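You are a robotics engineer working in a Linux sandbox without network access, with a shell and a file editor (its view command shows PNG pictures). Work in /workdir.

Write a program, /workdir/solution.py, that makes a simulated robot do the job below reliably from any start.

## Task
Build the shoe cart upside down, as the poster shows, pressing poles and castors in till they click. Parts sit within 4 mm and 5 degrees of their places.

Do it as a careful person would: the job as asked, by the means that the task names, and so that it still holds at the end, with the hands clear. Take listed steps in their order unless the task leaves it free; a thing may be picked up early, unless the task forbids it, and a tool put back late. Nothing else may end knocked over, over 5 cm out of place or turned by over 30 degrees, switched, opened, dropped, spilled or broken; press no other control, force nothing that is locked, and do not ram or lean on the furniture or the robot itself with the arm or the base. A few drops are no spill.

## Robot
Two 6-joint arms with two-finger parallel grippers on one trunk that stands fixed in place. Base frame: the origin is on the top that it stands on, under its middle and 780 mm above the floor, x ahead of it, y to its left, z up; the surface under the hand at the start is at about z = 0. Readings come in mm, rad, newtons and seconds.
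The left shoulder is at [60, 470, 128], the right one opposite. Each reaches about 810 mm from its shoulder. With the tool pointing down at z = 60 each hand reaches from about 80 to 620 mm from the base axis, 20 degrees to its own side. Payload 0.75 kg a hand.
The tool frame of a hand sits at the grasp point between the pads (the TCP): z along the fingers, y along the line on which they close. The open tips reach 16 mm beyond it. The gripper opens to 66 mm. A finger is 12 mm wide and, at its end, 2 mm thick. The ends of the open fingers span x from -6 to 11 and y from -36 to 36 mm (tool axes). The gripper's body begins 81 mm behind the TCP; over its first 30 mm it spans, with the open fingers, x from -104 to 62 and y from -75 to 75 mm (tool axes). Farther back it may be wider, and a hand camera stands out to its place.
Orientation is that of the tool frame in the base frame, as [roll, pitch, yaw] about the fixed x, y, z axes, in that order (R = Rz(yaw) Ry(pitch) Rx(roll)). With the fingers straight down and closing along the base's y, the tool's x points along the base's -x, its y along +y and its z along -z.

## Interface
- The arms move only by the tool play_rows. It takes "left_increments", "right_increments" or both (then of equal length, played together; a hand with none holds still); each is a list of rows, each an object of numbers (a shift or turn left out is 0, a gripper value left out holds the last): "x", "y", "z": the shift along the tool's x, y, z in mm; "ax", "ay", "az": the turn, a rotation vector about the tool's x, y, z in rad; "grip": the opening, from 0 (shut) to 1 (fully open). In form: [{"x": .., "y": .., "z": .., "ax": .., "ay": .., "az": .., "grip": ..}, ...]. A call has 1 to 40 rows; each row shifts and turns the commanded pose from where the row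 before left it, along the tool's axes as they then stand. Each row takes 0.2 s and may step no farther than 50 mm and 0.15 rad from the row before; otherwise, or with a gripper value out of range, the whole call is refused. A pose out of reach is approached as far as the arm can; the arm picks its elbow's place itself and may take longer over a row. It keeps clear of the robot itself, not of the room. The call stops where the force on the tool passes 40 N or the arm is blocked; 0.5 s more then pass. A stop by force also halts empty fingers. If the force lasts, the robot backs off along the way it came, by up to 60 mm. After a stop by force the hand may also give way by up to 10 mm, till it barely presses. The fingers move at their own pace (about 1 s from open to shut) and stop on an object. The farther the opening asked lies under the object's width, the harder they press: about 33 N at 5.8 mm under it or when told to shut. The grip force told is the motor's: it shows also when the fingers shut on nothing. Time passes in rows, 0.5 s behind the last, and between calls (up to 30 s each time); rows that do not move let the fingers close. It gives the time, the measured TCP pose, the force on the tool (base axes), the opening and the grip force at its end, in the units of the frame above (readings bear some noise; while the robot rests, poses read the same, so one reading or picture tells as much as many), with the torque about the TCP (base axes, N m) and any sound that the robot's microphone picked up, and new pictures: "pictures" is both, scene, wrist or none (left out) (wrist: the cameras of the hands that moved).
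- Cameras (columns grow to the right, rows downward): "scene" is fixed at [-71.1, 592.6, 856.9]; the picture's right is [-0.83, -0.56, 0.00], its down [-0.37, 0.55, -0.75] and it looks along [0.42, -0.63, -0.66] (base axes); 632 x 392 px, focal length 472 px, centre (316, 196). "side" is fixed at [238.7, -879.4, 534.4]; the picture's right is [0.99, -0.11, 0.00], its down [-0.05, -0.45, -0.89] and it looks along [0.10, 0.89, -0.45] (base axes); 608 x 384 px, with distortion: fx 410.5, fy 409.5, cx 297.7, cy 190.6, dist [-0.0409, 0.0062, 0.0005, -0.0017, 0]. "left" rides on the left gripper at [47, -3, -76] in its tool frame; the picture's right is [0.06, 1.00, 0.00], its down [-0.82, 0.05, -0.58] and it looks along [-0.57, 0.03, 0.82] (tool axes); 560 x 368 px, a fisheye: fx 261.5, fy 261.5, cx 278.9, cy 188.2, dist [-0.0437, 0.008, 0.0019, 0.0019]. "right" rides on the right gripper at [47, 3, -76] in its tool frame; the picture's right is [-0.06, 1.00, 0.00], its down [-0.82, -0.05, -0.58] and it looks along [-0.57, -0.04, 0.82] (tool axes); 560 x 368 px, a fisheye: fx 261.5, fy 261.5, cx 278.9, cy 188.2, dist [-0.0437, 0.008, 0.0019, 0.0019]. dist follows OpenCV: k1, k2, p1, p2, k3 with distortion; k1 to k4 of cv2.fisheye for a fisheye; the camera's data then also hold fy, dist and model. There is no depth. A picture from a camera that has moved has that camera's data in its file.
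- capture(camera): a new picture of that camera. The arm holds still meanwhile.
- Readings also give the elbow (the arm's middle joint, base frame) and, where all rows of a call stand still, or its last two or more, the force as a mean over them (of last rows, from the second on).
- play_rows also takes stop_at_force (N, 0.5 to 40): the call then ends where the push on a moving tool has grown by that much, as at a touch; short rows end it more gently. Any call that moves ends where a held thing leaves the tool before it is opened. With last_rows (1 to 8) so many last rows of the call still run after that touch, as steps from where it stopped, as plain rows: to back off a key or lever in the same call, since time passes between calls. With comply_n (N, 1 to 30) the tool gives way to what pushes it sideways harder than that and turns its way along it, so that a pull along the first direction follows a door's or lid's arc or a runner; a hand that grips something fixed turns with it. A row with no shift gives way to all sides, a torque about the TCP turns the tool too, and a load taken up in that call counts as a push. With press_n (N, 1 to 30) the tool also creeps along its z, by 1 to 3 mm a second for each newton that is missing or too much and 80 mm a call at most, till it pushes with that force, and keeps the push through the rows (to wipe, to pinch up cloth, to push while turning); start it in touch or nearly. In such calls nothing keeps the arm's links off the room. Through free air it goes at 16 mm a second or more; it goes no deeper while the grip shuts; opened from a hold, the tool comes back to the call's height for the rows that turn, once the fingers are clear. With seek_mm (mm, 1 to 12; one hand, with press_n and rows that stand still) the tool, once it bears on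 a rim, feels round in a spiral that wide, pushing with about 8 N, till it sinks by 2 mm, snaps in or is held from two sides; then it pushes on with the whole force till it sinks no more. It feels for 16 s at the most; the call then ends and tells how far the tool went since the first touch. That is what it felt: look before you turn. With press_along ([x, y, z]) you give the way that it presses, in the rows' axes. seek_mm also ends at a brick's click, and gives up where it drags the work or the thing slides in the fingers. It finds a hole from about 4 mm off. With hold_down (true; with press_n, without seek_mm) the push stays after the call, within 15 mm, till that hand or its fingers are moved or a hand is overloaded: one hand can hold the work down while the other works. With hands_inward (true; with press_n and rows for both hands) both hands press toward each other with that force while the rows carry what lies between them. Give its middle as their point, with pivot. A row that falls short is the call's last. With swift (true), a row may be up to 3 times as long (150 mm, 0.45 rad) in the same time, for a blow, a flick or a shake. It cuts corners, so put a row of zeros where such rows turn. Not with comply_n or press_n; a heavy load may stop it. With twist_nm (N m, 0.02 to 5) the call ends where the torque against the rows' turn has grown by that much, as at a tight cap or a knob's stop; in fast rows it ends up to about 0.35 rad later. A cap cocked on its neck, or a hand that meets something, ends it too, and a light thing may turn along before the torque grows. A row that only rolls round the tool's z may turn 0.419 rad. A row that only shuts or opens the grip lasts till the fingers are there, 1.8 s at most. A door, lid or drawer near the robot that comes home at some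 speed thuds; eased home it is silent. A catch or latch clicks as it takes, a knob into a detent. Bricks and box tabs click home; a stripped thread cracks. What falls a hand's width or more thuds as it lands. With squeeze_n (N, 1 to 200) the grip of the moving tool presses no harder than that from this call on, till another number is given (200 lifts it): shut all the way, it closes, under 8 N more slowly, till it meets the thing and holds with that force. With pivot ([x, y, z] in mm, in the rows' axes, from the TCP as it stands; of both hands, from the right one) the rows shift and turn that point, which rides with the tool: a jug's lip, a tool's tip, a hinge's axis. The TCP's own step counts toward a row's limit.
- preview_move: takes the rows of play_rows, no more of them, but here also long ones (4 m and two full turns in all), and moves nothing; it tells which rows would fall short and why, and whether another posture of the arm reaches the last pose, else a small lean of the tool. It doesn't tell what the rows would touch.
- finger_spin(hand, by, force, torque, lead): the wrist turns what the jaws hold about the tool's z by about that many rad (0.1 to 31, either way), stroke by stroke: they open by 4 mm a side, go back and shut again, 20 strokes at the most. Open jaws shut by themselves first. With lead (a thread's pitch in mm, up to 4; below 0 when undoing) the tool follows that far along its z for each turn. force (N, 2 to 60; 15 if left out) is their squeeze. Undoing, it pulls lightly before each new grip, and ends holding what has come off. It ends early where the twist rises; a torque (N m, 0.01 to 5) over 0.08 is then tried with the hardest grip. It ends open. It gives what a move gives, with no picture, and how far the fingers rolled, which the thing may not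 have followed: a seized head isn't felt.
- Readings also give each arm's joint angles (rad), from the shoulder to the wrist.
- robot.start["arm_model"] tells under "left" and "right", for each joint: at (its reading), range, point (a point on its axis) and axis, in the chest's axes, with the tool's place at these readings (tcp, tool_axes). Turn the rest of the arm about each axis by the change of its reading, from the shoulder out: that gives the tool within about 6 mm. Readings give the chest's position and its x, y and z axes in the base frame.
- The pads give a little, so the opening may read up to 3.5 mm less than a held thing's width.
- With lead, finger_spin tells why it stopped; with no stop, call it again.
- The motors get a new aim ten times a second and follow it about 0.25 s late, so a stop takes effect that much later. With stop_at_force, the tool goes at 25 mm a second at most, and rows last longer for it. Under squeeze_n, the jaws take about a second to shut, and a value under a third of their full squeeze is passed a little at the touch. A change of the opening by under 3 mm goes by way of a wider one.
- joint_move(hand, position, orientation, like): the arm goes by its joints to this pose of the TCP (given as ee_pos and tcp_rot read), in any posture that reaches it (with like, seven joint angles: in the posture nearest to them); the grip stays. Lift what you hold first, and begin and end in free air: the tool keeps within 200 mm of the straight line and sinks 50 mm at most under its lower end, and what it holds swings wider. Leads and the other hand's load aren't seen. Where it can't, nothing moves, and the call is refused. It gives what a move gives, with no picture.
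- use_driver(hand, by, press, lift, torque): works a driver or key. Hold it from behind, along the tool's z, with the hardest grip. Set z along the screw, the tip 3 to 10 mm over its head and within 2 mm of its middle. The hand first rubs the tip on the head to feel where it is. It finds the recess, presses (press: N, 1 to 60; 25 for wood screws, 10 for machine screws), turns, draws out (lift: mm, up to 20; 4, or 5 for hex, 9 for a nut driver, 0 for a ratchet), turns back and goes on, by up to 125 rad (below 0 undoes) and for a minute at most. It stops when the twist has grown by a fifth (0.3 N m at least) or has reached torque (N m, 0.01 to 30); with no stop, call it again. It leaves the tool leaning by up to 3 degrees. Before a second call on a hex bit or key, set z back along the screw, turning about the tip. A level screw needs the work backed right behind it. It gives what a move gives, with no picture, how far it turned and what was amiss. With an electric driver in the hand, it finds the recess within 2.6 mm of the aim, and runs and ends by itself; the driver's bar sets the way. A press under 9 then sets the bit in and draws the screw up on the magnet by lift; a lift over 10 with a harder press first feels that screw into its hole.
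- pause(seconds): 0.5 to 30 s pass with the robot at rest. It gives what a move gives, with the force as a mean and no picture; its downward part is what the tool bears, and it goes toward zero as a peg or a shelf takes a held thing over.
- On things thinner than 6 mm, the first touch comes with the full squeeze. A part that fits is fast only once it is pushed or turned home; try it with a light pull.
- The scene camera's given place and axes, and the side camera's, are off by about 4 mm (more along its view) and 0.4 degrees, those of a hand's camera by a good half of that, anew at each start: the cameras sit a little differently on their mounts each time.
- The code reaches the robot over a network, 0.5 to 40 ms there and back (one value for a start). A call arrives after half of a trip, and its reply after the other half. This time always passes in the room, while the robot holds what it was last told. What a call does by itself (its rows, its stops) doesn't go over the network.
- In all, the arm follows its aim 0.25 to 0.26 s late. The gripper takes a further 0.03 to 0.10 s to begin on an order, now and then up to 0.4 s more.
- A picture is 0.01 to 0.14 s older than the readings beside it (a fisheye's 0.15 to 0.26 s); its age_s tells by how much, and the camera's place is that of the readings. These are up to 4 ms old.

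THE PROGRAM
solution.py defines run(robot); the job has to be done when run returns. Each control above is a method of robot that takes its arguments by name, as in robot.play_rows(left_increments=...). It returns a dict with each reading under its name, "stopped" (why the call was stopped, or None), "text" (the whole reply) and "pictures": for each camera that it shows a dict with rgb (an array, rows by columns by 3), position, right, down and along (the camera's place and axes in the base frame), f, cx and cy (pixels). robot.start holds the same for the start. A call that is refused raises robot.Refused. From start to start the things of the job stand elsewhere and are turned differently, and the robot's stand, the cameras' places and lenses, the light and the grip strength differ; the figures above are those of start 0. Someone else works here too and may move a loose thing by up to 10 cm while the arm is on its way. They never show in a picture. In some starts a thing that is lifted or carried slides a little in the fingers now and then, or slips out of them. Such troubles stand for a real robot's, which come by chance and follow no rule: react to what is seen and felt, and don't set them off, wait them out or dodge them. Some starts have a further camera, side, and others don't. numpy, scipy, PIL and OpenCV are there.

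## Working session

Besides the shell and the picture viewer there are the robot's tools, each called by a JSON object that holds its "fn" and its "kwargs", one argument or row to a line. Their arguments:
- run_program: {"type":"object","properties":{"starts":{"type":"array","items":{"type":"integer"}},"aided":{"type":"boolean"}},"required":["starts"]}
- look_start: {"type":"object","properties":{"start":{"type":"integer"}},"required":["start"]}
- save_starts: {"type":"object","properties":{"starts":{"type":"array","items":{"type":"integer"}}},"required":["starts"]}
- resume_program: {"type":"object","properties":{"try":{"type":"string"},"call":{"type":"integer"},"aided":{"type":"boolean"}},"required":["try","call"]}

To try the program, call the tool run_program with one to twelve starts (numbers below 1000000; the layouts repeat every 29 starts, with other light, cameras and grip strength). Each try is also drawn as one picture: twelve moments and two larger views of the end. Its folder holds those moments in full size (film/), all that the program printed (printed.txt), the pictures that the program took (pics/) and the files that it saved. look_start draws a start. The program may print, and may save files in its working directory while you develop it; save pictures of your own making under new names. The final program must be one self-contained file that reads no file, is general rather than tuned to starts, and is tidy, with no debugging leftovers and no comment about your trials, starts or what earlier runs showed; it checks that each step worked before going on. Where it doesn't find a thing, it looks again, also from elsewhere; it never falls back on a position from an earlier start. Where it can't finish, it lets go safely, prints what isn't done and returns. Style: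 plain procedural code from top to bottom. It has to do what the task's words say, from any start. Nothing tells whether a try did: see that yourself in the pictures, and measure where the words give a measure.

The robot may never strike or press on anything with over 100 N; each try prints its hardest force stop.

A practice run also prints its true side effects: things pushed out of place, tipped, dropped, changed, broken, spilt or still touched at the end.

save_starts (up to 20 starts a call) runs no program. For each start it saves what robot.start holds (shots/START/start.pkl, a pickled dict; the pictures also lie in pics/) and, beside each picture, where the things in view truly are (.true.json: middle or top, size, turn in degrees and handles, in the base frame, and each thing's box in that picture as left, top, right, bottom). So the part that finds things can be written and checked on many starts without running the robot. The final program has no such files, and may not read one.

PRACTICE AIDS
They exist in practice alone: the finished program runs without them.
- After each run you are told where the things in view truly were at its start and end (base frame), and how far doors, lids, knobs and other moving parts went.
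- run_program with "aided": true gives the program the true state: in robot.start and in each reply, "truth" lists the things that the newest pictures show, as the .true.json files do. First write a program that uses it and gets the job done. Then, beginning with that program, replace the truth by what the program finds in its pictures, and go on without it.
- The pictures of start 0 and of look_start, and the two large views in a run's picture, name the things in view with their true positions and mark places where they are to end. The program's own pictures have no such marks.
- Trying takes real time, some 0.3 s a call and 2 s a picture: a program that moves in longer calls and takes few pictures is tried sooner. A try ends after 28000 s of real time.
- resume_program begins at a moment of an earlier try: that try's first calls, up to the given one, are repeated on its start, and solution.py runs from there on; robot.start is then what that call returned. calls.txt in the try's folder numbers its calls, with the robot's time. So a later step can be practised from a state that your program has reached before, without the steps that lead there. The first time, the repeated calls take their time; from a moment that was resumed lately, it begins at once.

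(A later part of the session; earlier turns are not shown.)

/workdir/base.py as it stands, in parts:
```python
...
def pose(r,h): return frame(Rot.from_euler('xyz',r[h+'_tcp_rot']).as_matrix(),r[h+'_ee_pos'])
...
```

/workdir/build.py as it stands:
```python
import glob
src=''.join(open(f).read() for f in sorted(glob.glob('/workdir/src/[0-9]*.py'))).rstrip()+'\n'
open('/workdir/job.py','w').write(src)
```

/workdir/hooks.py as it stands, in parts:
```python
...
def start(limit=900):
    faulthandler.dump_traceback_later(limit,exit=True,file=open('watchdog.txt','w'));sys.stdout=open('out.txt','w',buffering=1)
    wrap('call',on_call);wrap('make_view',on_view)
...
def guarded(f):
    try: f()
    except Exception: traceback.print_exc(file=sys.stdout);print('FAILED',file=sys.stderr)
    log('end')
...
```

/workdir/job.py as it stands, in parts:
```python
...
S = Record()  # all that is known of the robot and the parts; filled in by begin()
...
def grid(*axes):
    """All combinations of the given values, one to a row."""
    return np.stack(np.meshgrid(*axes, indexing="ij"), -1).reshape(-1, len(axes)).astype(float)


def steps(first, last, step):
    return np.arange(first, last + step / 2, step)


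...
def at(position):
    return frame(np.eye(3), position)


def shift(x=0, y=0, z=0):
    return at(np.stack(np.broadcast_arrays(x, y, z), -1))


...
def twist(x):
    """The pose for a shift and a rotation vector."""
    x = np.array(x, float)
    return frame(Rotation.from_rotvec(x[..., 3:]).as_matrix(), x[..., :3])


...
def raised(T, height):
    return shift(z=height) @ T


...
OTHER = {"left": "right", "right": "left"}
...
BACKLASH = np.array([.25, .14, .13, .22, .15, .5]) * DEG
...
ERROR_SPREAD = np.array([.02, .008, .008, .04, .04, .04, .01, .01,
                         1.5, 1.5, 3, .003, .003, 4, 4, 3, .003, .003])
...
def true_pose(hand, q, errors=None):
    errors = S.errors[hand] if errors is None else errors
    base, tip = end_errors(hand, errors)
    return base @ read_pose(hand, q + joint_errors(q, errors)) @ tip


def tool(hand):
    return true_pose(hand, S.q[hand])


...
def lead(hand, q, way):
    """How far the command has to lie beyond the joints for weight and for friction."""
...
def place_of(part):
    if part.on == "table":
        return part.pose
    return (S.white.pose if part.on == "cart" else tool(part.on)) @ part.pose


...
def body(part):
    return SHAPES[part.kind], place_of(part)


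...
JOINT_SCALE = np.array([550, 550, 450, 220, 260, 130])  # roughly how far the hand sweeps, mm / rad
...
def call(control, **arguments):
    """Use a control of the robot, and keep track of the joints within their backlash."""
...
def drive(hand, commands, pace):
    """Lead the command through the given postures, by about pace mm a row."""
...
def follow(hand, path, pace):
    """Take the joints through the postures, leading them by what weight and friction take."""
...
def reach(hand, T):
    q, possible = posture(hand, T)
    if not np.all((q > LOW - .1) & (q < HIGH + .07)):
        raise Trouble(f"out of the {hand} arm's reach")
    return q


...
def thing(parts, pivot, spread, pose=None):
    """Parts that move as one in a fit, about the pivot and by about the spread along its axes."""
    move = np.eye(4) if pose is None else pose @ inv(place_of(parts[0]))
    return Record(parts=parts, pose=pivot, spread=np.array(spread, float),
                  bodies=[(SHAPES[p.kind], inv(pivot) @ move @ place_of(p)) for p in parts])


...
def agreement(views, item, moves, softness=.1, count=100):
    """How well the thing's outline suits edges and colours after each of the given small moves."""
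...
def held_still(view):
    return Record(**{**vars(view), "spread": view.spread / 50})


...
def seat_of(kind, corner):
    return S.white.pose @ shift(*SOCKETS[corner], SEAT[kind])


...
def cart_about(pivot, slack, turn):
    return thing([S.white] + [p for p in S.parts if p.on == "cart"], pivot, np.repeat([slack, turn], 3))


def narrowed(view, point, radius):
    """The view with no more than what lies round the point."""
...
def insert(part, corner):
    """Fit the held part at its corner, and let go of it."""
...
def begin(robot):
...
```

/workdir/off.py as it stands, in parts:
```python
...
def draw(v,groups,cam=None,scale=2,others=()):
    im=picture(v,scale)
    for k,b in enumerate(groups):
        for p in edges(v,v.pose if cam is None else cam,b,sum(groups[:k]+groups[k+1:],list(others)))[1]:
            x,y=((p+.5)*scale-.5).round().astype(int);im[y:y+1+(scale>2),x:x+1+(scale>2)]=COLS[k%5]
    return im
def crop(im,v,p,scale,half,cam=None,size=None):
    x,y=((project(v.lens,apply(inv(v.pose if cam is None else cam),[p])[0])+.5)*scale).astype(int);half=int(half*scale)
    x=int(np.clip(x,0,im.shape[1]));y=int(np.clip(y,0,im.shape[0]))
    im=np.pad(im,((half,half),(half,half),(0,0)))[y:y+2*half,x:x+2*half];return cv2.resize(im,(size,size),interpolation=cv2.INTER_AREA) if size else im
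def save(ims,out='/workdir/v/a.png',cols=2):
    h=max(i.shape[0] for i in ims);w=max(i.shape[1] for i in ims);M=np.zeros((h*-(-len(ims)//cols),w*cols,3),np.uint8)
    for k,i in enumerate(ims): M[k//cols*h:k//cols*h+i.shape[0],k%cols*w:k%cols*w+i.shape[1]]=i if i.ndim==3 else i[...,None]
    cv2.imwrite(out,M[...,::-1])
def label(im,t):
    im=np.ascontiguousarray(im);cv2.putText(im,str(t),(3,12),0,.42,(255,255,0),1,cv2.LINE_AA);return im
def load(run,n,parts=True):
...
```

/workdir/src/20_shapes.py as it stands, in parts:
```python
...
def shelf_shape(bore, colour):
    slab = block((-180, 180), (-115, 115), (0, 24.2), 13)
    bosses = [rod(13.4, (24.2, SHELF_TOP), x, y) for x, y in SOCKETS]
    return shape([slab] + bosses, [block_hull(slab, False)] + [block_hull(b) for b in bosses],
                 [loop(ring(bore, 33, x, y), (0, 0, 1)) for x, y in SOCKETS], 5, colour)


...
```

View /workdir/v/a.png

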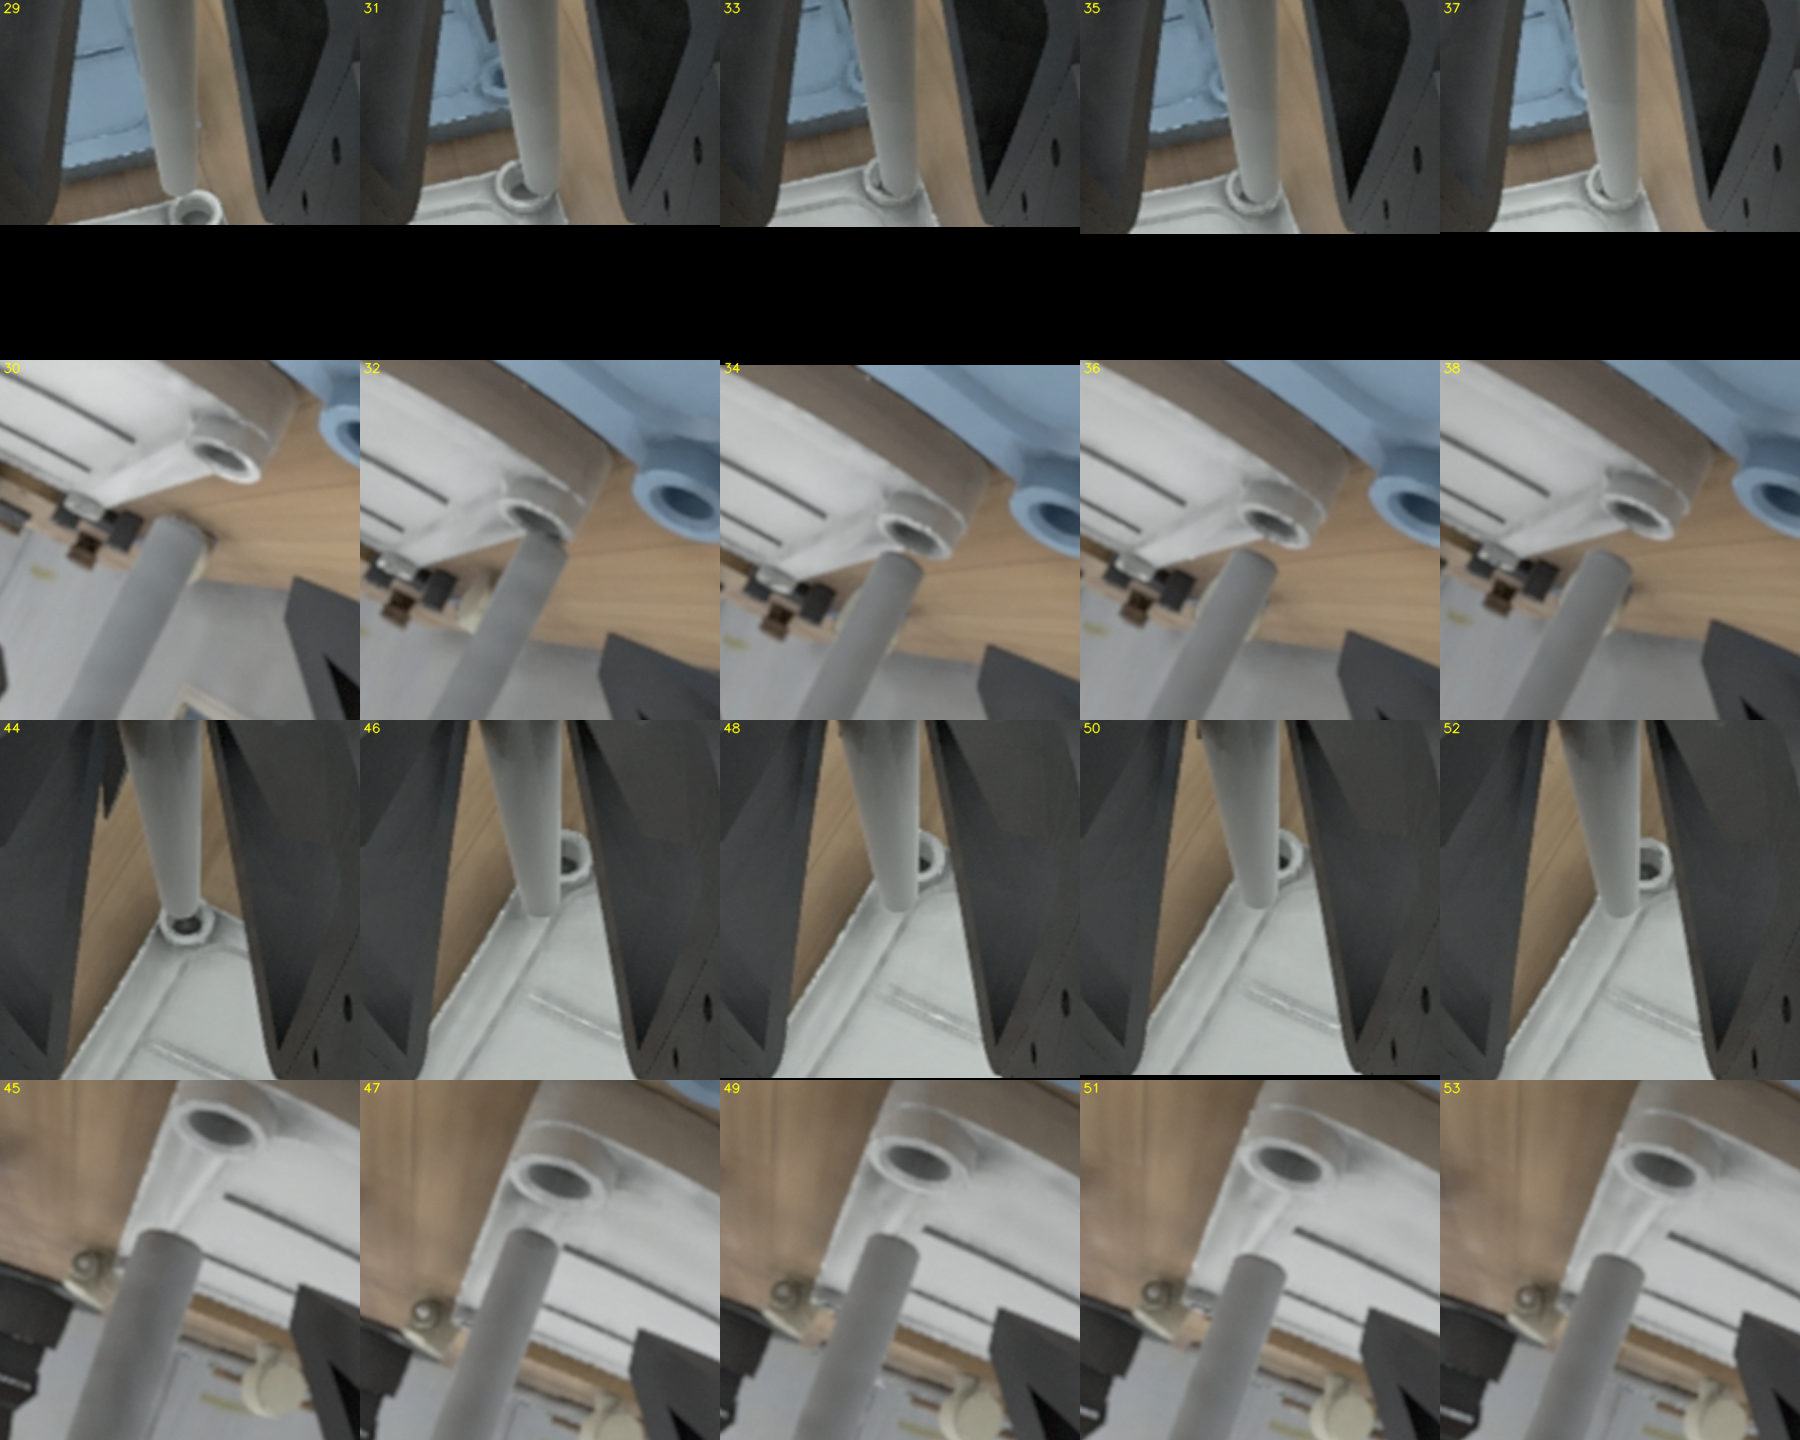

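```bash
cd /workdir; sed -i 's/\[loop(ring(bore, 33, x, y), (0, 0, 1)) for x, y in SOCKETS\]/[loop(ring(bore, 33, x, y)[::-1], (0, 0, 1)) for x, y in SOCKETS]/' src/20_shapes.py
for s in 4 6; do echo == $s; grep "sight\|insert\|press\|survey v" runs/024_start$s/out.txt | grep -v "^  File\|^    " | cut -c1-100; done
cat > t30.py <<'E'
from off import *
import sys
def scene(run,n):
    v=load(run,n)
    for p in S.parts:
        if p.was in OTHER: p.on=p.was;p.pose=inv(tool(p.on))@p.pose;S.held[p.on]=p;part=p
        if p.was=='cart': p.on='cart';p.pose=inv(S.white.pose)@p.pose
    corner=int(np.argmin([norm(seat_of(part.kind,c)[:2,3]-place_of(part)[:2,3]) for c in range(4)]))
    return v,part,corner
if __name__=='__main__':
  ims=[]
  for a in sys.argv[1:]:
    s,n=a.split(':');v,part,corner=scene('024_start'+s,int(n));seat=seat_of('pole',corner)@shift(z=26)
    g=grid(steps(-24,24,1),steps(-24,24,1),[0]);
    row=[label(crop(draw(v,[[body(part)],[body(S.white)]],None,2),v,seat[:3,3],2,70,size=245),a)]
    for item,pt,rad in ((cart_about(seat,1,1),seat[:3,3],400),(cart_about(seat,1,1),seat[:3,3],30),(thing([part],place_of(part),np.ones(6)),place_of(part)[:3,3],20)):
        R=v.pose[:3,:3];moves=at(g[:,[1,0,2]]@R.T)
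        nv=narrowed(v,pt,rad)
        A=agreement([nv],item,moves,1.2).reshape(49,49)
        im=cv2.resize(np.dstack([np.clip(A*250,0,255)]*3).astype(np.uint8),None,fx=5,fy=5,interpolation=0);k=np.unravel_index(A.argmax(),A.shape);cv2.circle(im,(k[1]*5+2,k[0]*5+2),6,(255,0,0));row.append(label(im,'%.2f'%A.max()))
    ims+=row
  save(ims,cols=8)
E
python t30.py 17:29 17:30 17:44 17:45 12:29 12:30 12:49 12:50 6:29 6:30
```

```text
== 4
[80 236s] < survey v27 ['white shelf@[380. 113.  17.]', 'blue shelf@[453. 292.  29.]', 'pole@[ 381. 
[131 377s] > insert pole left 0
[140 409s]  < sight v41 off [ 5.3  1.6 29. ] tilt [-0.8 -0.3] local [-0.  0.  0.] sc [0.64, 0.61] [0
[148 440s]  < sight v43 off [ 3.3 -4.9  4.2] tilt [-1.8  1.8] local [0. 0. 0.] sc [0.5, 0.38] [0.46,
[156 466s]  < sight v45 off [ 1.7 -5.3  6.3] tilt [-2.   3.8] local [0. 0. 0.] sc [0.56, 0.5] [0.61,
[164 488s]  < sight v47 off [ 2.6 -6.7  4.4] tilt [-1.3  3.5] local [-0.  0.  0.] sc [0.54, 0.48] [0
[172 512s]  < sight v49 off [ 3.  -7.6  6. ] tilt [-2.4  3.7] local [ 0.  0. -0.] sc [0.54, 0.53] [0
[180 549s]  < press height 31.8 [ 2.2 -1.9] F [-1.3 -0.5  1.2]
[185 557s]  < sight v51 off [ 3.8 -5.2  6.9] tilt [-2.1  1.9] local [ 0.  0. -0.] sc [0.55, 0.51] [0
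[193 576s]  < sight v53 off [ 4.7 -3.2  4.9] tilt [-1.7  0.4] local [0. 0. 0.] sc [0.58, 0.52] [0.54
[201 606s]  < sight v55 off [  7.3 -11.3   8.6] tilt [-3.   5.4] local [-0. -0.  0.] sc [0.56, 0.55]
[209 636s]  < sight v57 off [ 5.5 -2.3 10.2] tilt [-3.2  1.8] local [0. 0. 0.] sc [0.56, 0.55] [0.39
[217 669s]  < sight v59 off [2.  5.8 7. ] tilt [-1.  -1.9] local [ 0.  0. -0.] sc [0.62, 0.57] [0.52
[225 706s]  < press height 31.73 [ 0.9 -3.9] F [ 2.8 -0.1 10. ]
[230 719s]  < sight v61 off [-3.1  7.9  2. ] tilt [ 0.3 -3.9] local [ 0. -0. -0.] sc [0.63, 0.52] [0
[238 752s]  < sight v63 off [-10.4  10.4  -1.6] tilt [ 4.4 -5.1] local [0. 0. 0.] sc [0.63, 0.52] [0
[246 778s]  < sight v65 off [-6.1  2.7  3.4] tilt [ 2.1 -1.8] local [-0. -0.  0.] sc [0.56, 0.54] [0
[254 800s]  < sight v67 off [ 0.4 -1.1  2.7] tilt [-0.1  0.2] local [ 0. -0. -0.] sc [0.57, 0.56] [0
[261 821s]  < sight v69 off [ 0.6 -0.8  4. ] tilt [-0.2 -0.2] local [ 0. -0.  0.] sc [0.57, 0.55] [0
[273 854s]  < press height -0.21 [ 4.  -2.3] F [-0.2  0.2  0. ]
[278 865s]  < sight v71 off [-3.  -1.3 14.8] tilt [1.6 1.9] local [ 0. -0.  0.] sc [0.47, 0.53] [0.4
[286 898s]  < sight v73 off [-1.1 -1.5  3.5] tilt [-0.1  0.1] local [0. 0. 0.] sc [0.52, 0.56] [0.4,
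[294 926s]  < sight v75 off [0.8 2.4 4. ] tilt [ 0.4 -0.2] local [ 0.  0. -0.] sc [0.52, 0.56] [0.35
[302 953s]  < sight v77 off [ 0.6 -3.6  2. ] tilt [-0.3  0.3] local [0. 0. 0.] sc [0.5, 0.57] [0.38,
[310 980s]  < sight v79 off [-2.5  0.9  3.3] tilt [ 0.5 -0.2] local [ 0. -0.  0.] sc [0.51, 0.57] [0
[328 1033s]  < press height 1.2 [-0.3 -1.4] F [-0.8  0.4 -0.3]
[333 1043s]  < sight v81 off [-1.6 -1.5  8.2] tilt [ 0.3 -0.1] local [-0.  0.  0.] sc [0.52, 0.57] [
[341 1068s]  < sight v83 off [-1.7  0.4  4.2] tilt [-0.2 -0.4] local [-0. -0. -0.] sc [0.49, 0.56] [
[349 1093s]  < sight v85 off [-0.2 -5.3  5.9] tilt [-0.5  0.3] local [0. 0. 0.] sc [0.47, 0.55] [0.3
[357 1116s]  < sight v87 off [ 0.1  1.9 -0.4] tilt [-0.  -0.5] local [-0.  0. -0.] sc [0.53, 0.54] [
[364 1136s]  < sight v89 off [ 0.3 -1.3  4. ] tilt [-0.1  0. ] local [ 0.  0. -0.] sc [0.53, 0.53] [
[386 1199s]  < press height -2.15 [-0.4 -4.3] F [-0.3 -0.5  0.6]
[387 1203s] ! insert the pole does not go in
== 6
[68 193s] < survey v23 ['white shelf@[386.  -2.  17.]', 'blue shelf@[389. 266.  17.]', 'pole@[ 382. 
[84 234s] > insert pole right 0
[92 263s]  < sight v29 off [ 1.4  4.7 27.3] tilt [-1.1 -0.7] local [ 0.1  0.1 -0.1] sc [0.69, 0.6] [
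[98 278s]  < sight v31 off [ 3.7 -4.5  8.4] tilt [-1.7  1.2] local [ 0.1 -0.1 -0. ] sc [0.66, 0.55] 
[106 302s]  < sight v33 off [-3.8  5.1  2.6] tilt [ 2.5 -2.6] local [0.  0.1 0. ] sc [0.63, 0.54] [0
[114 324s]  < sight v35 off [-5.4 -2.   7.7] tilt [2.4 0.7] local [-0.  -0.   0.1] sc [0.63, 0.55] [
[122 353s]  < sight v37 off [ 0.9 -2.4  4.5] tilt [0.8 0.6] local [0.1 0.  0. ] sc [0.63, 0.53] [0.6
[130 384s]  < press height 30.27 [2.3 2.1] F [ 0.9  2.7 -1.9]
[135 391s]  < sight v39 off [ 5.  -3.   2.7] tilt [-2.4  1.1] local [0.1 0.6 0.1] sc [0.63, 0.53] [0
[143 417s]  < sight v41 off [ 0.1 -0.5 -0.2] tilt [ 0.5 -0. ] local [0.1 0.2 0.1] sc [0.63, 0.57] [0
[149 435s]  < press height 22.9 [1.8 0.7] F [-0.9 -3.1 -2.2]
[154 444s]  < sight v43 off [ 1.1  0.4 13.2] tilt [-0.5 -0.5] local [ 0.1  0.2 -0.1] sc [0.64, 0.6] 
[162 466s]  < sight v45 off [-1.2  0.   6.3] tilt [ 0.3 -0.1] local [ 0.1  0.3 -0.1] sc [0.65, 0.61]
[170 484s]  < sight v47 off [-0.   0.3  6. ] tilt [ 0.3 -0.2] local [ 0.2  0.2 -0.2] sc [0.67, 0.6] 
[181 500s]  < press height -3.62 [ 0.7 -3.1] F [-1.2 -1.6  0.3]
[183 502s] < insert
[205 554s] > insert pole right 2
[214 581s]  < sight v54 off [-4.4  5.7 40.7] tilt [-0.2  1.2] local [ 0. -0. -0.] sc [0.65, 0.56] [0
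[220 594s]  < sight v56 off [-0.5 -2.2  1.9] tilt [-0.6 -0.1] local [0.2 0.1 0.1] sc [0.41, 0.49] [0
[228 624s]  < sight v58 off [ 3.8 -1.7  3.2] tilt [0.7 0.7] local [-0.  -0.1  0. ] sc [0.56, 0.62] [
[236 649s]  < sight v60 off [-0.  -0.1  5. ] tilt [-0.5 -0.5] local [0.1 0.  0.1] sc [0.42, 0.59] [0
[247 672s]  < press height 1.51 [ 0.5 -0.5] F [-2.8 -1.6 -1.6]
[249 675s] < insert
[265 723s] > insert pole right 1
[274 764s]  < sight v66 off [ 4.6  5.7 29.7] tilt [-0.5 -1.3] local [ 0.  0. -0.] sc [0.55, 0.55] [0
[282 792s]  < sight v68 off [ 5.7 13.8  8.6] tilt [-2.9 -5.3] local [ 0.  -0.1 -0.1] sc [0.42, 0.56]
[290 819s]  < sight v70 off [ 3.2 18.   6.8] tilt [-1.3 -7.4] local [-0. -0. -0.] sc [0.45, 0.59] [0
[298 843s]  ! sight the pole or its seat is not seen
[298 843s] ! insert the pole or its seat is not seen
```

View /workdir/v/a.png

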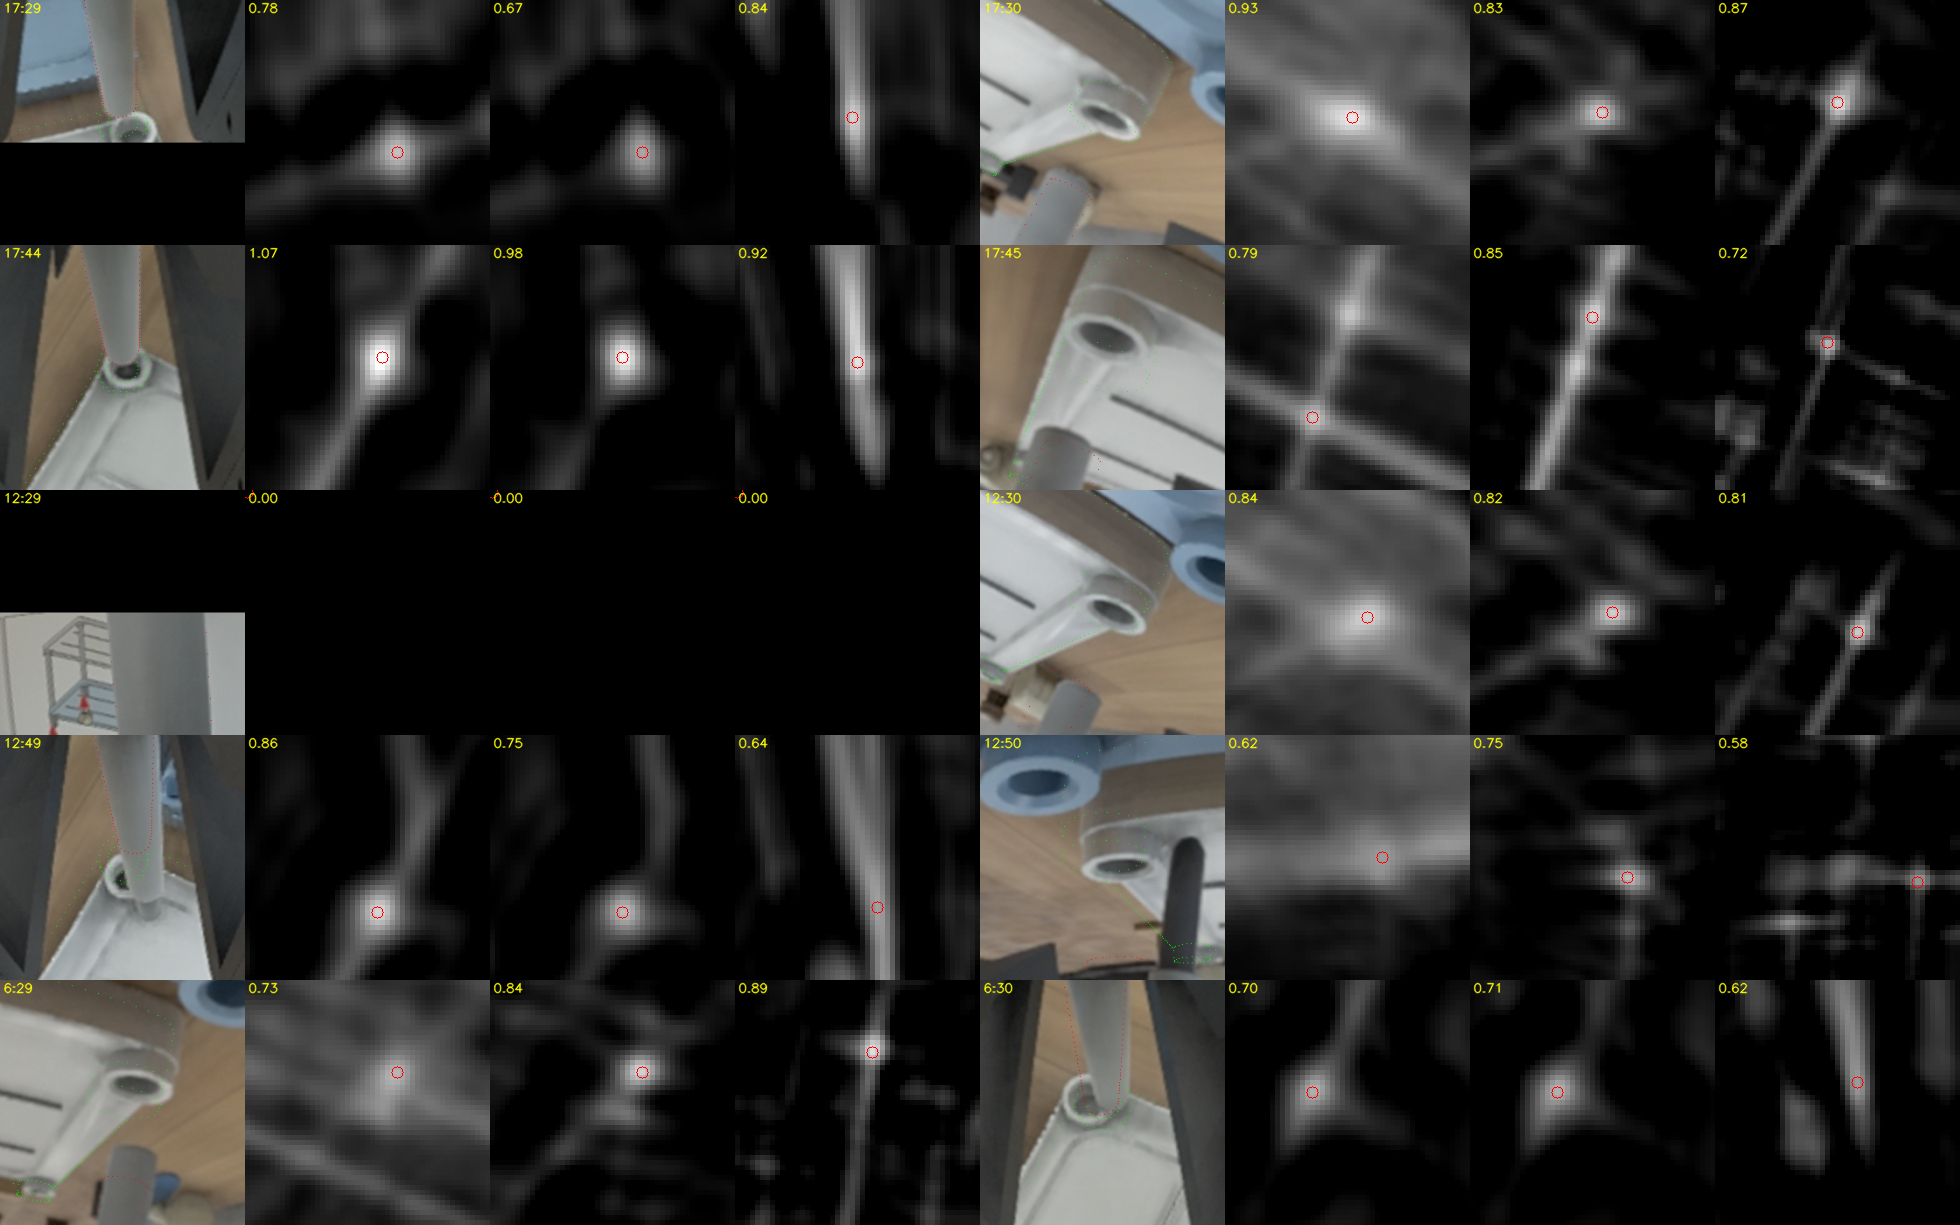

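```bash
cd /workdir; cat > t31.py <<'E'
from t30 import *
for s,ns in ((4,range(40,70,2)),(6,[28,30,32,34,36,38,40,42,44,46,65,67,69]),(17,range(29,38,2))):
    print(s)
    for n in ns:
        v,part,c=scene('024_start%d'%s,n);o=inv(seat_of('pole',c))@place_of(part)
        print(n,v.camera,'prior off',(o[:3,3]-[0,0,26]).round(1),(o[:2,2]*57.3).round(1),'inhand',part.pose[:3,3].round(1),(part.pose[:3,2]*57.3).round(1),'q',S.q[part.on].round(2),'white',S.white.pose[:3,3].round(1),(S.white.pose[:2,2]*57.3).round(1))
E
python t31.py
```

```text
4
40 left prior off [ 0.6  2.8 29.8] [-0.2 -0. ] inhand [-129.5    0.3   50.1] [ 54.    0.2 -19.2] q [0.21 0.27 1.75 1.56 0.77 1.22] white [380.4 113.2  -0.1] [-0.   0.1]
42 left prior off [0.1 0.2 5.3] [-0.4 -0.3] inhand [-129.3    0.1   50.7] [ 54.    0.2 -19.2] q [0.21 0.29 1.79 1.62 0.77 1.13] white [376.2 112.5   2.7] [0.6 0.4]
44 left prior off [-1.3 -0.7  3.8] [ 0.1 -0.1] inhand [-126.6    0.    57.2] [ 53.    0.4 -21.7] q [0.22 0.29 1.77 1.53 0.76 1.23] white [376.4 111.7   4.2] [0.5 0.5]
46 left prior off [0.6 0.4 5.8] [-0.1  0.1] inhand [-121.9   -0.6   66.6] [ 51.1   0.7 -25.8] q [0.23 0.29 1.71 1.39 0.74 1.38] white [380.2 105.6   1.9] [0.2 0.5]
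48 left prior off [0.7 0.5 5.1] [-0.5 -0.2] inhand [-119.3    0.1   74.5] [ 49.4   0.3 -29. ] q [0.25 0.29 1.68 1.25 0.72 1.49] white [381.7 104.5   1.9] [0.  0.5]
50 left prior off [ 2.5 -0.9  6.2] [-0.7  0.1] inhand [-113.6    0.6   82.8] [ 47.    0.1 -32.8] q [0.26 0.3  1.61 1.1  0.74 1.64] white [384.1 102.9   1.8] [0.  0.6]
52 left prior off [ 1.8 -1.6  6.3] [-0.5  0.2] inhand [-110.4   -0.4   87.1] [ 45.6   0.6 -34.6] q [0.27 0.32 1.56 1.02 0.76 1.72] white [386.4 102.8   1. ] [-0.1  0.6]
54 left prior off [-0.1  0.4  3.4] [0.1 0.1] inhand [-109.    -2.2   88.9] [ 45.1   1.3 -35.3] q [0.26 0.32 1.55 0.99 0.79 1.76] white [386.  103.4   3.4] [0.2 0.7]
56 left prior off [ 0.2 -1.2  7.6] [-0.1  0.2] inhand [-95.8  -2.4  96.6] [ 41.1   1.5 -39.9] q [0.29 0.34 1.47 0.81 0.85 1.94] white [385.5 102.2   4.2] [0.2 0.8]
58 left prior off [ 1.7 -1.2  9.1] [-0.5  0.2] inhand [-89.7  -6.3 100. ] [ 38.9   3.5 -41.9] q [0.3  0.37 1.4  0.75 0.91 2.02] white [387.5  98.    3.5] [0.2 0.9]
60 left prior off [ 0.5 -3.6  5.5] [-0.6  0.4] inhand [-94.2 -10.2  98.6] [ 40.1   4.9 -40.7] q [0.29 0.38 1.41 0.8  0.91 1.99] white [389.   95.9   3.3] [0.2 0.9]
62 left prior off [-2.  -1.9  0.8] [0.5 0.1] inhand [-102.6  -13.1   93.2] [ 42.9   5.9 -37.5] q [0.27 0.39 1.43 0.91 0.91 1.91] white [390.6  93.7   4.7] [0.3 0.9]
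64 left prior off [-0.5  0.4  6.3] [-0.1  0.1] inhand [-114.    -9.8   82.4] [ 47.    4.5 -32.5] q [0.25 0.35 1.52 1.09 0.85 1.72] white [388.7  94.5   6.7] [0.5 0.9]
66 left prior off [-0.  -1.2  3.4] [-0.   0.1] inhand [-119.7   -7.2   78.9] [ 48.5   3.4 -30.3] q [0.24 0.34 1.56 1.17 0.83 1.62] white [388.6  97.4   6.6] [0.4 0.9]
68 left prior off [0.5 0.4 3.7] [-0.2 -0.2] inhand [-120.5   -7.2   79.4] [ 48.5   3.3 -30.3] q [0.24 0.34 1.56 1.16 0.83 1.63] white [388.1  97.2   6.6] [0.5 0.9]
6
28 right prior off [ 5.7 -0.3 28.9] [-0.8  0.5] inhand [-130.7    0.5   50. ] [ 54.1  -0.3 -19. ] q [ 0.99  0.98  0.52 -0.86  0.61 -2.28] white [386.3  -1.7   0.2] [-0. -0.]
30 right prior off [0.1 0.9 4.7] [-0.2 -0.2] inhand [-131.3   -0.8   49.1] [ 54.2   0.2 -18.6] q [ 0.98  0.96  0.61 -0.92  0.57 -2.2 ] white [388.1  -6.3   6.3] [0.7 0.8]
32 right prior off [ 0.7 -1.2  4.8] [0. 0.] inhand [-129.5    4.3   49.7] [ 54.   -1.9 -19. ] q [ 0.98  0.97  0.6  -0.87  0.56 -2.22] white [388.5  -6.    5. ] [0.8 1.1]
34 right prior off [-0.3  1.6  7.2] [-0.1 -0.3] inhand [-130.    -4.3   47.8] [ 54.2   1.7 -18.4] q [ 0.99  0.97  0.59 -0.92  0.58 -2.23] white [386.4  -5.    6.1] [0.7 1. ]
36 right prior off [ 1.7 -0.   4.6] [ 0.1 -0.3] inhand [-131.    -4.9   40.4] [ 55.    2.  -15.8] q [ 0.99  0.96  0.66 -1.06  0.53 -2.09] white [384.8  -4.3   7. ] [0.7 1. ]
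38 right prior off [1.1 3.7 7.2] [-0.4 -0.8] inhand [-130.8   -3.7   37.9] [ 55.3   1.5 -14.8] q [ 1.    0.95  0.68 -1.14  0.51 -2.01] white [383.8  -3.9   8.1] [0.7 1.1]
40 right prior off [-0.6  1.2  1. ] [ 0.5 -0.1] inhand [-132.8    2.1   40.2] [ 55.1  -1.  -15.7] q [ 0.99  0.96  0.64 -1.02  0.52 -2.08] white [384.4  -2.1   9.5] [0.7 0.9]
42 right prior off [ 2.1  1.9 12. ] [-0.2 -0.4] inhand [-133.8    1.8   40.4] [ 55.1  -1.  -15.7] q [ 0.99  0.96  0.61 -1.    0.53 -2.11] white [383.8  -0.6  10.1] [0.6 0.8]
44 right prior off [-2.3  1.4  6.1] [0.1 0. ] inhand [-133.9    1.7   39.3] [ 55.1  -0.9 -15.9] q [ 0.99  0.97  0.6  -0.99  0.54 -2.12] white [384.1  -0.2  10.1] [0.7 0.7]
46 right prior off [-0.4  1.7  6.9] [ 0.  -0.2] inhand [-133.6    1.4   39.3] [ 55.1  -0.7 -15.8] q [ 0.99  0.97  0.6  -0.99  0.53 -2.12] white [382.9   1.   10.3] [0.8 0.7]
65 right prior off [ 1.   3.  28.6] [-0.3 -0.1] inhand [-129.1   -1.1   52.2] [ 53.9   0.4 -19.5] q [0.37 0.66 1.12 1.28 1.14 1.42] white [386.5   2.5  -0.4] [ 0.3 -0.4]
67 right prior off [ 3.  -0.8  7.6] [-1.   0.2] inhand [-128.8   -1.1   55.2] [ 53.6   0.3 -20.3] q [0.37 0.66 1.17 1.27 1.12 1.37] white [382.3   1.4  -2.4] [ 0.4 -0.1]
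69 right prior off [ 1.9 -0.6  6.5] [-0.4  0. ] inhand [-123.4    3.3   67.7] [ 51.4  -1.6 -25.4] q [0.37 0.68 1.09 1.14 1.15 1.52] white [384.9   2.4  -2.5] [ 0.4 -0.1]
17
29 right prior off [-0.1  1.5 29.6] [ 0.  -0.4] inhand [-173.     0.6    3.8] [57.3 -0.4 -0.1] q [0.84 0.95 0.67 1.71 0.44 1.41] white [332.5  55.9  -0.1] [-0.  -0.1]
31 right prior off [ 2.4 -0.6  5.6] [-0.6 -0.1] inhand [-176.9    0.     5.3] [57.3 -0.2 -0.6] q [0.83 0.96 0.72 1.78 0.46 1.31] white [337.7  48.5  -3.2] [0.2 0.4]
33 right prior off [-2.3 -0.9  1.6] [0.6 0.1] inhand [-180.6    0.4    7.6] [57.3 -0.4 -1.3] q [0.84 0.94 0.74 1.75 0.45 1.36] white [333.7  50.3  -1.2] [0.1 0.2]
35 right prior off [ 1.2 -0.3  3.7] [-0.2 -0.1] inhand [-179.7   -0.1   10.9] [57.3 -0.2 -2.3] q [0.84 0.93 0.73 1.69 0.45 1.4 ] white [331.8  52.1   1.1] [0.  0.1]
37 right prior off [ 1.2 -0.6  4.9] [-0.4  0.2] inhand [-182.5   -0.3   10.5] [57.3 -0.1 -2.2] q [0.84 0.93 0.7  1.62 0.44 1.46] white [332.6  50.4   3. ] [0.2 0.4]
```

```bash
cd /workdir; cat > t32.py <<'E'
from t30 import *
ims=[]
for a in '17:45 17:30 6:29 4:41 6:54 6:66 17:44 6:28 4:40 6:53 6:65 17:29'.split():
    s,n=a.split(':');v,part,corner=scene('024_start'+s,int(n));seat=seat_of('pole',corner)@shift(z=26)
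    g=grid(steps(-24,24,1),steps(-24,24,1),[0]);item=cart_about(seat,1,1);moves=at(g@v.pose[:3,:3].T)
    A=agreement([narrowed(v,seat[:3,3],17)],item,moves,1.2);M=moves[A.argmax()]
    S.white.pose=M@S.white.pose;seat=M@seat
    f=fit([held_still(narrowed(v,seat[:3,3],22))],[cart_about(seat,5,.003)],(3,2,2));S.white.pose=f.places[0]
    d=norm(seat[:3,3]-v.pose[:3,3]);h=int(24*261/d);sc=max(2,int(round(160/h)))
    ims.append(label(crop(draw(v,[[body(S.white)]],None,sc,[body(part)]),v,seat[:3,3],sc,h,size=320),a+' %.2f'%f.scores[0]))
save(ims,cols=6)
E
python t32.py
```

```text
(no output)
```

View /workdir/v/a.png

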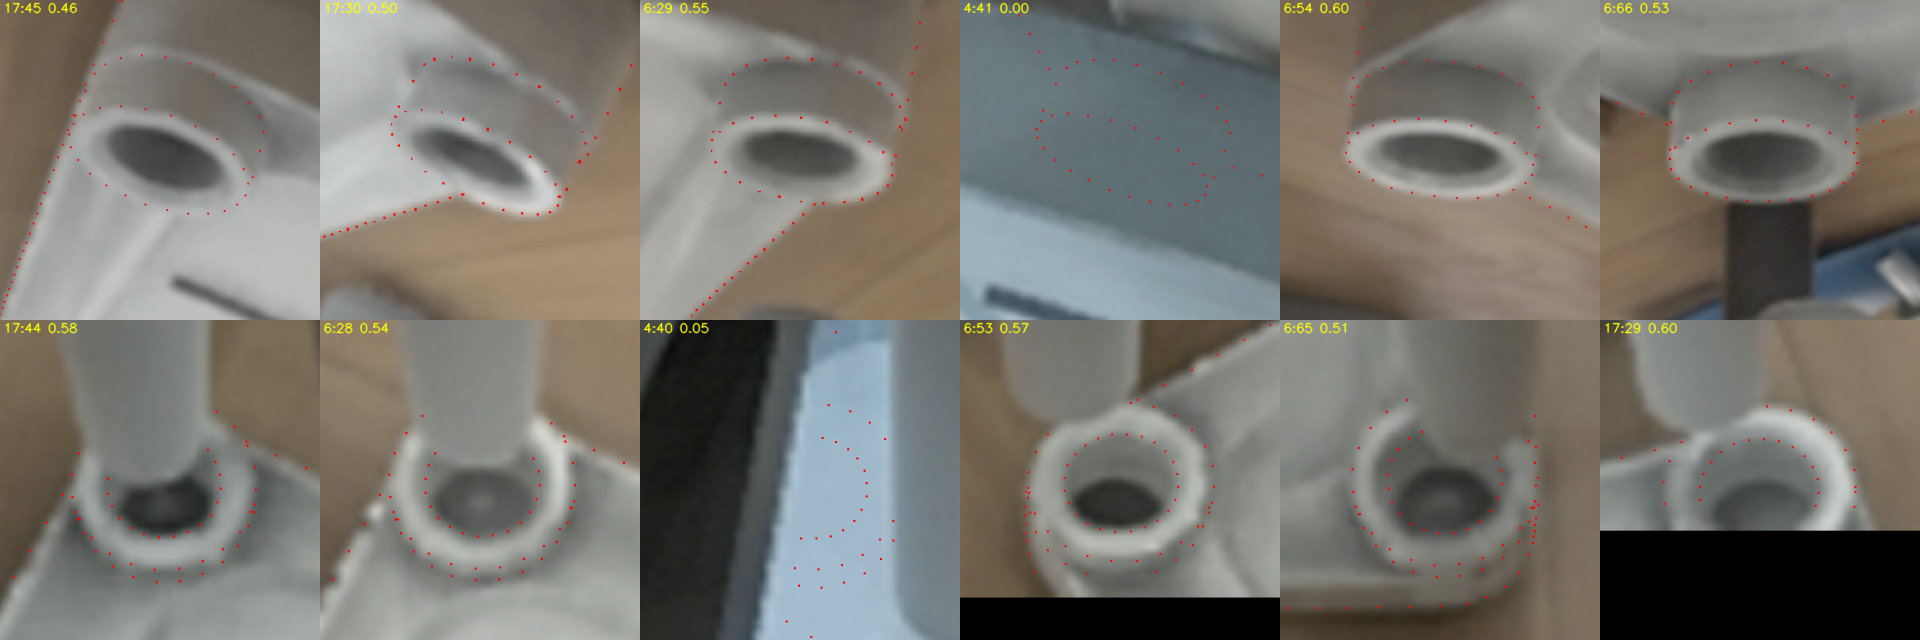

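```bash
cd /workdir; cat > solution.py <<'E'
import sys;sys.path.insert(0,'/workdir')
from hooks import *
def run(robot):
    start(700)
    def go():
        job.begin(robot);R=[];rnd=np.random.default_rng(1);h='right';S.errors[h]=0*ERROR_SPREAD
        def still(n): job.call('play_rows',right_increments=[{}]*n)
        POST=[[0.84,0.95,0.67,1.71,0.44,1.41],[0.37,0.66,1.12,1.28,1.14,1.42],[0.99,0.96,0.64,-1.02,0.52,-2.08],[.9,.1,1.7,.3,.9,.2]]
        for q0 in POST:
            T0=raised(true_pose(h,np.array(q0)),150);q=reach(h,T0)
            S.trim[h]=np.zeros(6);follow(h,[q],40)
            for variant in 'ABC'*2:
                T=at(rnd.normal(size=3)*3)@T0@twist(np.r_[0,0,0,rnd.normal(size=3)*.01]);q=reach(h,T)
                way=np.where(reach(h,raised(T,-3))>q,1,-1);E=[]
                for k in range(4):
                    if variant=='A': follow(h,[q-way*(2/JOINT_SCALE+2*BACKLASH),q],8)
                    else:
                        back=q-way*((2 if variant=='B' else 4)/JOINT_SCALE+BACKLASH)
                        c=[back+lead(h,back,-way)+S.trim[h]]*2+[x+lead(h,q,way)+S.trim[h] for x in np.linspace(back,q,5)[1:]]
                        drive(h,c,20)
                    E.append(S.q[h]-q);S.trim[h]=np.clip(S.trim[h]+.9*(q-S.q[h]),-.03,.03) if k<3 else S.trim[h]
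                still(2);E.append(S.q[h]-q)
                for d in (4,8,12):
                    q=reach(h,raised(T,-d));drive(h,[q+lead(h,q,way)+S.trim[h]],4);E.append(S.q[h]-q)
                R.append((q,variant,way,np.array(E),S.trim[h].copy()));pickle.dump(R,open('R.pkl','wb'))
    guarded(go)
E
```

```text
(no output)
```

{"fn": "run_program", "kwargs": {
  "starts": [6],
  "aided": true
}}

```text
start 6: the program ran to its end; ended at 2 s after 2 calls; force stops 0; side effects: none; picture: runs/025_start6/film.png
truly, at the start (base frame, mm): white cart shelf middle [385.0, 5.0, 17.0], turned 0.0 degrees; blue cart shelf middle [385.0, 270.0, 17.0], turned 0.0 degrees; castor sleeve middle [504.0, -212.0, 25.0], turned 80.0 degrees; castor sleeve middle [434.0, -223.0, 25.0], turned 89.0 degrees; castor sleeve middle [181.0, -150.0, 11.0], turned 92.0 degrees; castor sleeve middle [620.0, -152.0, 17.0], turned -41.0 degrees; cart pole middle [385.0, -273.0, 28.0], turned -90.0 degrees; castor middle [269.0, -173.0, 35.0], turned -90.0 degrees; cart pole middle [385.0, -313.0, 28.0], turned -90.0 degrees; castor middle [354.0, -173.0, 35.0], turned -90.0 degrees; cart pole middle [385.0, -353.0, 28.0], turned -90.0 degrees; castor middle [439.0, -173.0, 35.0], turned -90.0 degrees; cart pole middle [385.0, -393.0, 28.0], turned -90.0 degrees; castor middle [673.0, -128.0, 11.0], turned -74.0 degrees; sponge middle [290.0, 500.0, 16.0]; spray bottle trigger middle [616.0, 462.0, 225.0], turned to -0.0 degrees (shut 0.0, open 20.0)
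truly, at the end (base frame, mm): white cart shelf middle [385.0, 5.0, 17.0], turned 0.0 degrees; blue cart shelf middle [385.0, 270.0, 17.0], turned 0.0 degrees; castor sleeve middle [504.0, -212.0, 25.0], turned 80.0 degrees; castor sleeve middle [434.0, -223.0, 25.0], turned 89.0 degrees; castor sleeve middle [181.0, -150.0, 11.0], turned 92.0 degrees; castor sleeve middle [620.0, -152.0, 17.0], turned -41.0 degrees; cart pole middle [385.0, -273.0, 28.0], turned -90.0 degrees; castor middle [269.0, -173.0, 35.0], turned -90.0 degrees; cart pole middle [385.0, -313.0, 28.0], turned -90.0 degrees; castor middle [354.0, -173.0, 35.0], turned -90.0 degrees; cart pole middle [385.0, -353.0, 28.0], turned -90.0 degrees; castor middle [439.0, -173.0, 35.0], turned -90.0 degrees; cart pole middle [385.0, -393.0, 28.0], turned -90.0 degrees; castor middle [673.0, -128.0, 11.0], turned -74.0 degrees; sponge middle [290.0, 500.0, 16.0]; spray bottle trigger middle [616.0, 462.0, 225.0], turned to -0.0 degrees (shut 0.0, open 20.0)
truly, parts that move: spray bottle trigger turns from 0 (shut) to 20 (open) degrees: -0 at the start, -0 to -0 on the way, -0 at the end
FAILED
```

```bash
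cd /workdir; tail -3 runs/025_start6/out.txt; cat > t33.py <<'E'
from off import *
import sys
R=pickle.load(open(sys.argv[1]+'/R.pkl','rb'));S.errors={'right':0*ERROR_SPREAD}
def lat(q,e):
    T=true_pose('right',q);P=inv(T)@raised(T,-140);return ((true_pose('right',q+e)@P)-(T@P))[:3,3]
for v in sorted({r[1] for r in R}):
    L=np.array([[lat(q,e) for e in E] for q,var,way,E,tr in R if var==v])
    print(v,'lateral rms',np.sqrt((L[...,:2]**2).sum(2).mean(0)).round(1),'z rms',np.sqrt((L[...,2]**2).mean(0)).round(1))
    print('   joint rms mrad by pass');print((1000*np.sqrt(np.mean([E**2 for q,var,way,E,tr in R if var==v],0))).round(1).T)
for q,var,way,E,tr in R[6:9]: print(var,way,(tr*1000).round());print((E*1000*way).round(1).T)
E
python t33.py runs/025_start6
```

```text
    raise Trouble(f"out of the {hand} arm's reach")
job.Trouble: out of the right arm's reach
[2 2s] endTraceback (most recent call last):
  File "/workdir/t33.py", line 3, in <module>
    R=pickle.load(open(sys.argv[1]+'/R.pkl','rb'));S.errors={'right':0*ERROR_SPREAD}
                  ~~~~^^^^^^^^^^^^^^^^^^^^^^^^^^^
FileNotFoundError: [Errno 2] No such file or directory: 'runs/025_start6/R.pkl'
```

```bash
cd /workdir; sed -i 's/T0=raised(true_pose(h,np.array(q0)),150);q=reach(h,T0)/q=np.array(q0)*[0,1,1,1,1,1]+[.2,-.12,.05,0,0,0];T0=true_pose(h,q)/' solution.py; python - <<'E'
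from off import *
S.errors={'right':0*ERROR_SPREAD}
for q0 in [[0.84,0.95,0.67,1.71,0.44,1.41],[0.37,0.66,1.12,1.28,1.14,1.42],[0.99,0.96,0.64,-1.02,0.52,-2.08],[.9,.1,1.7,.3,.9,.2]]: print(true_pose('right',np.array(q0)*[0,1,1,1,1,1]+[.2,-.12,.05,0,0,0])[:3,3])
E
```

```text
[ 770.57 -239.88  308.14]
[ 592.14 -184.57  250.34]
[ 800.77 -405.7   251.43]
[ 491.49 -335.35  214.69]
```

```bash
cd /workdir; sed -i 's/+\[.2,-.12,.05,0,0,0\]/+[.8,-.12,.05,0,0,0]/' solution.py
```

```text
(no output)
```

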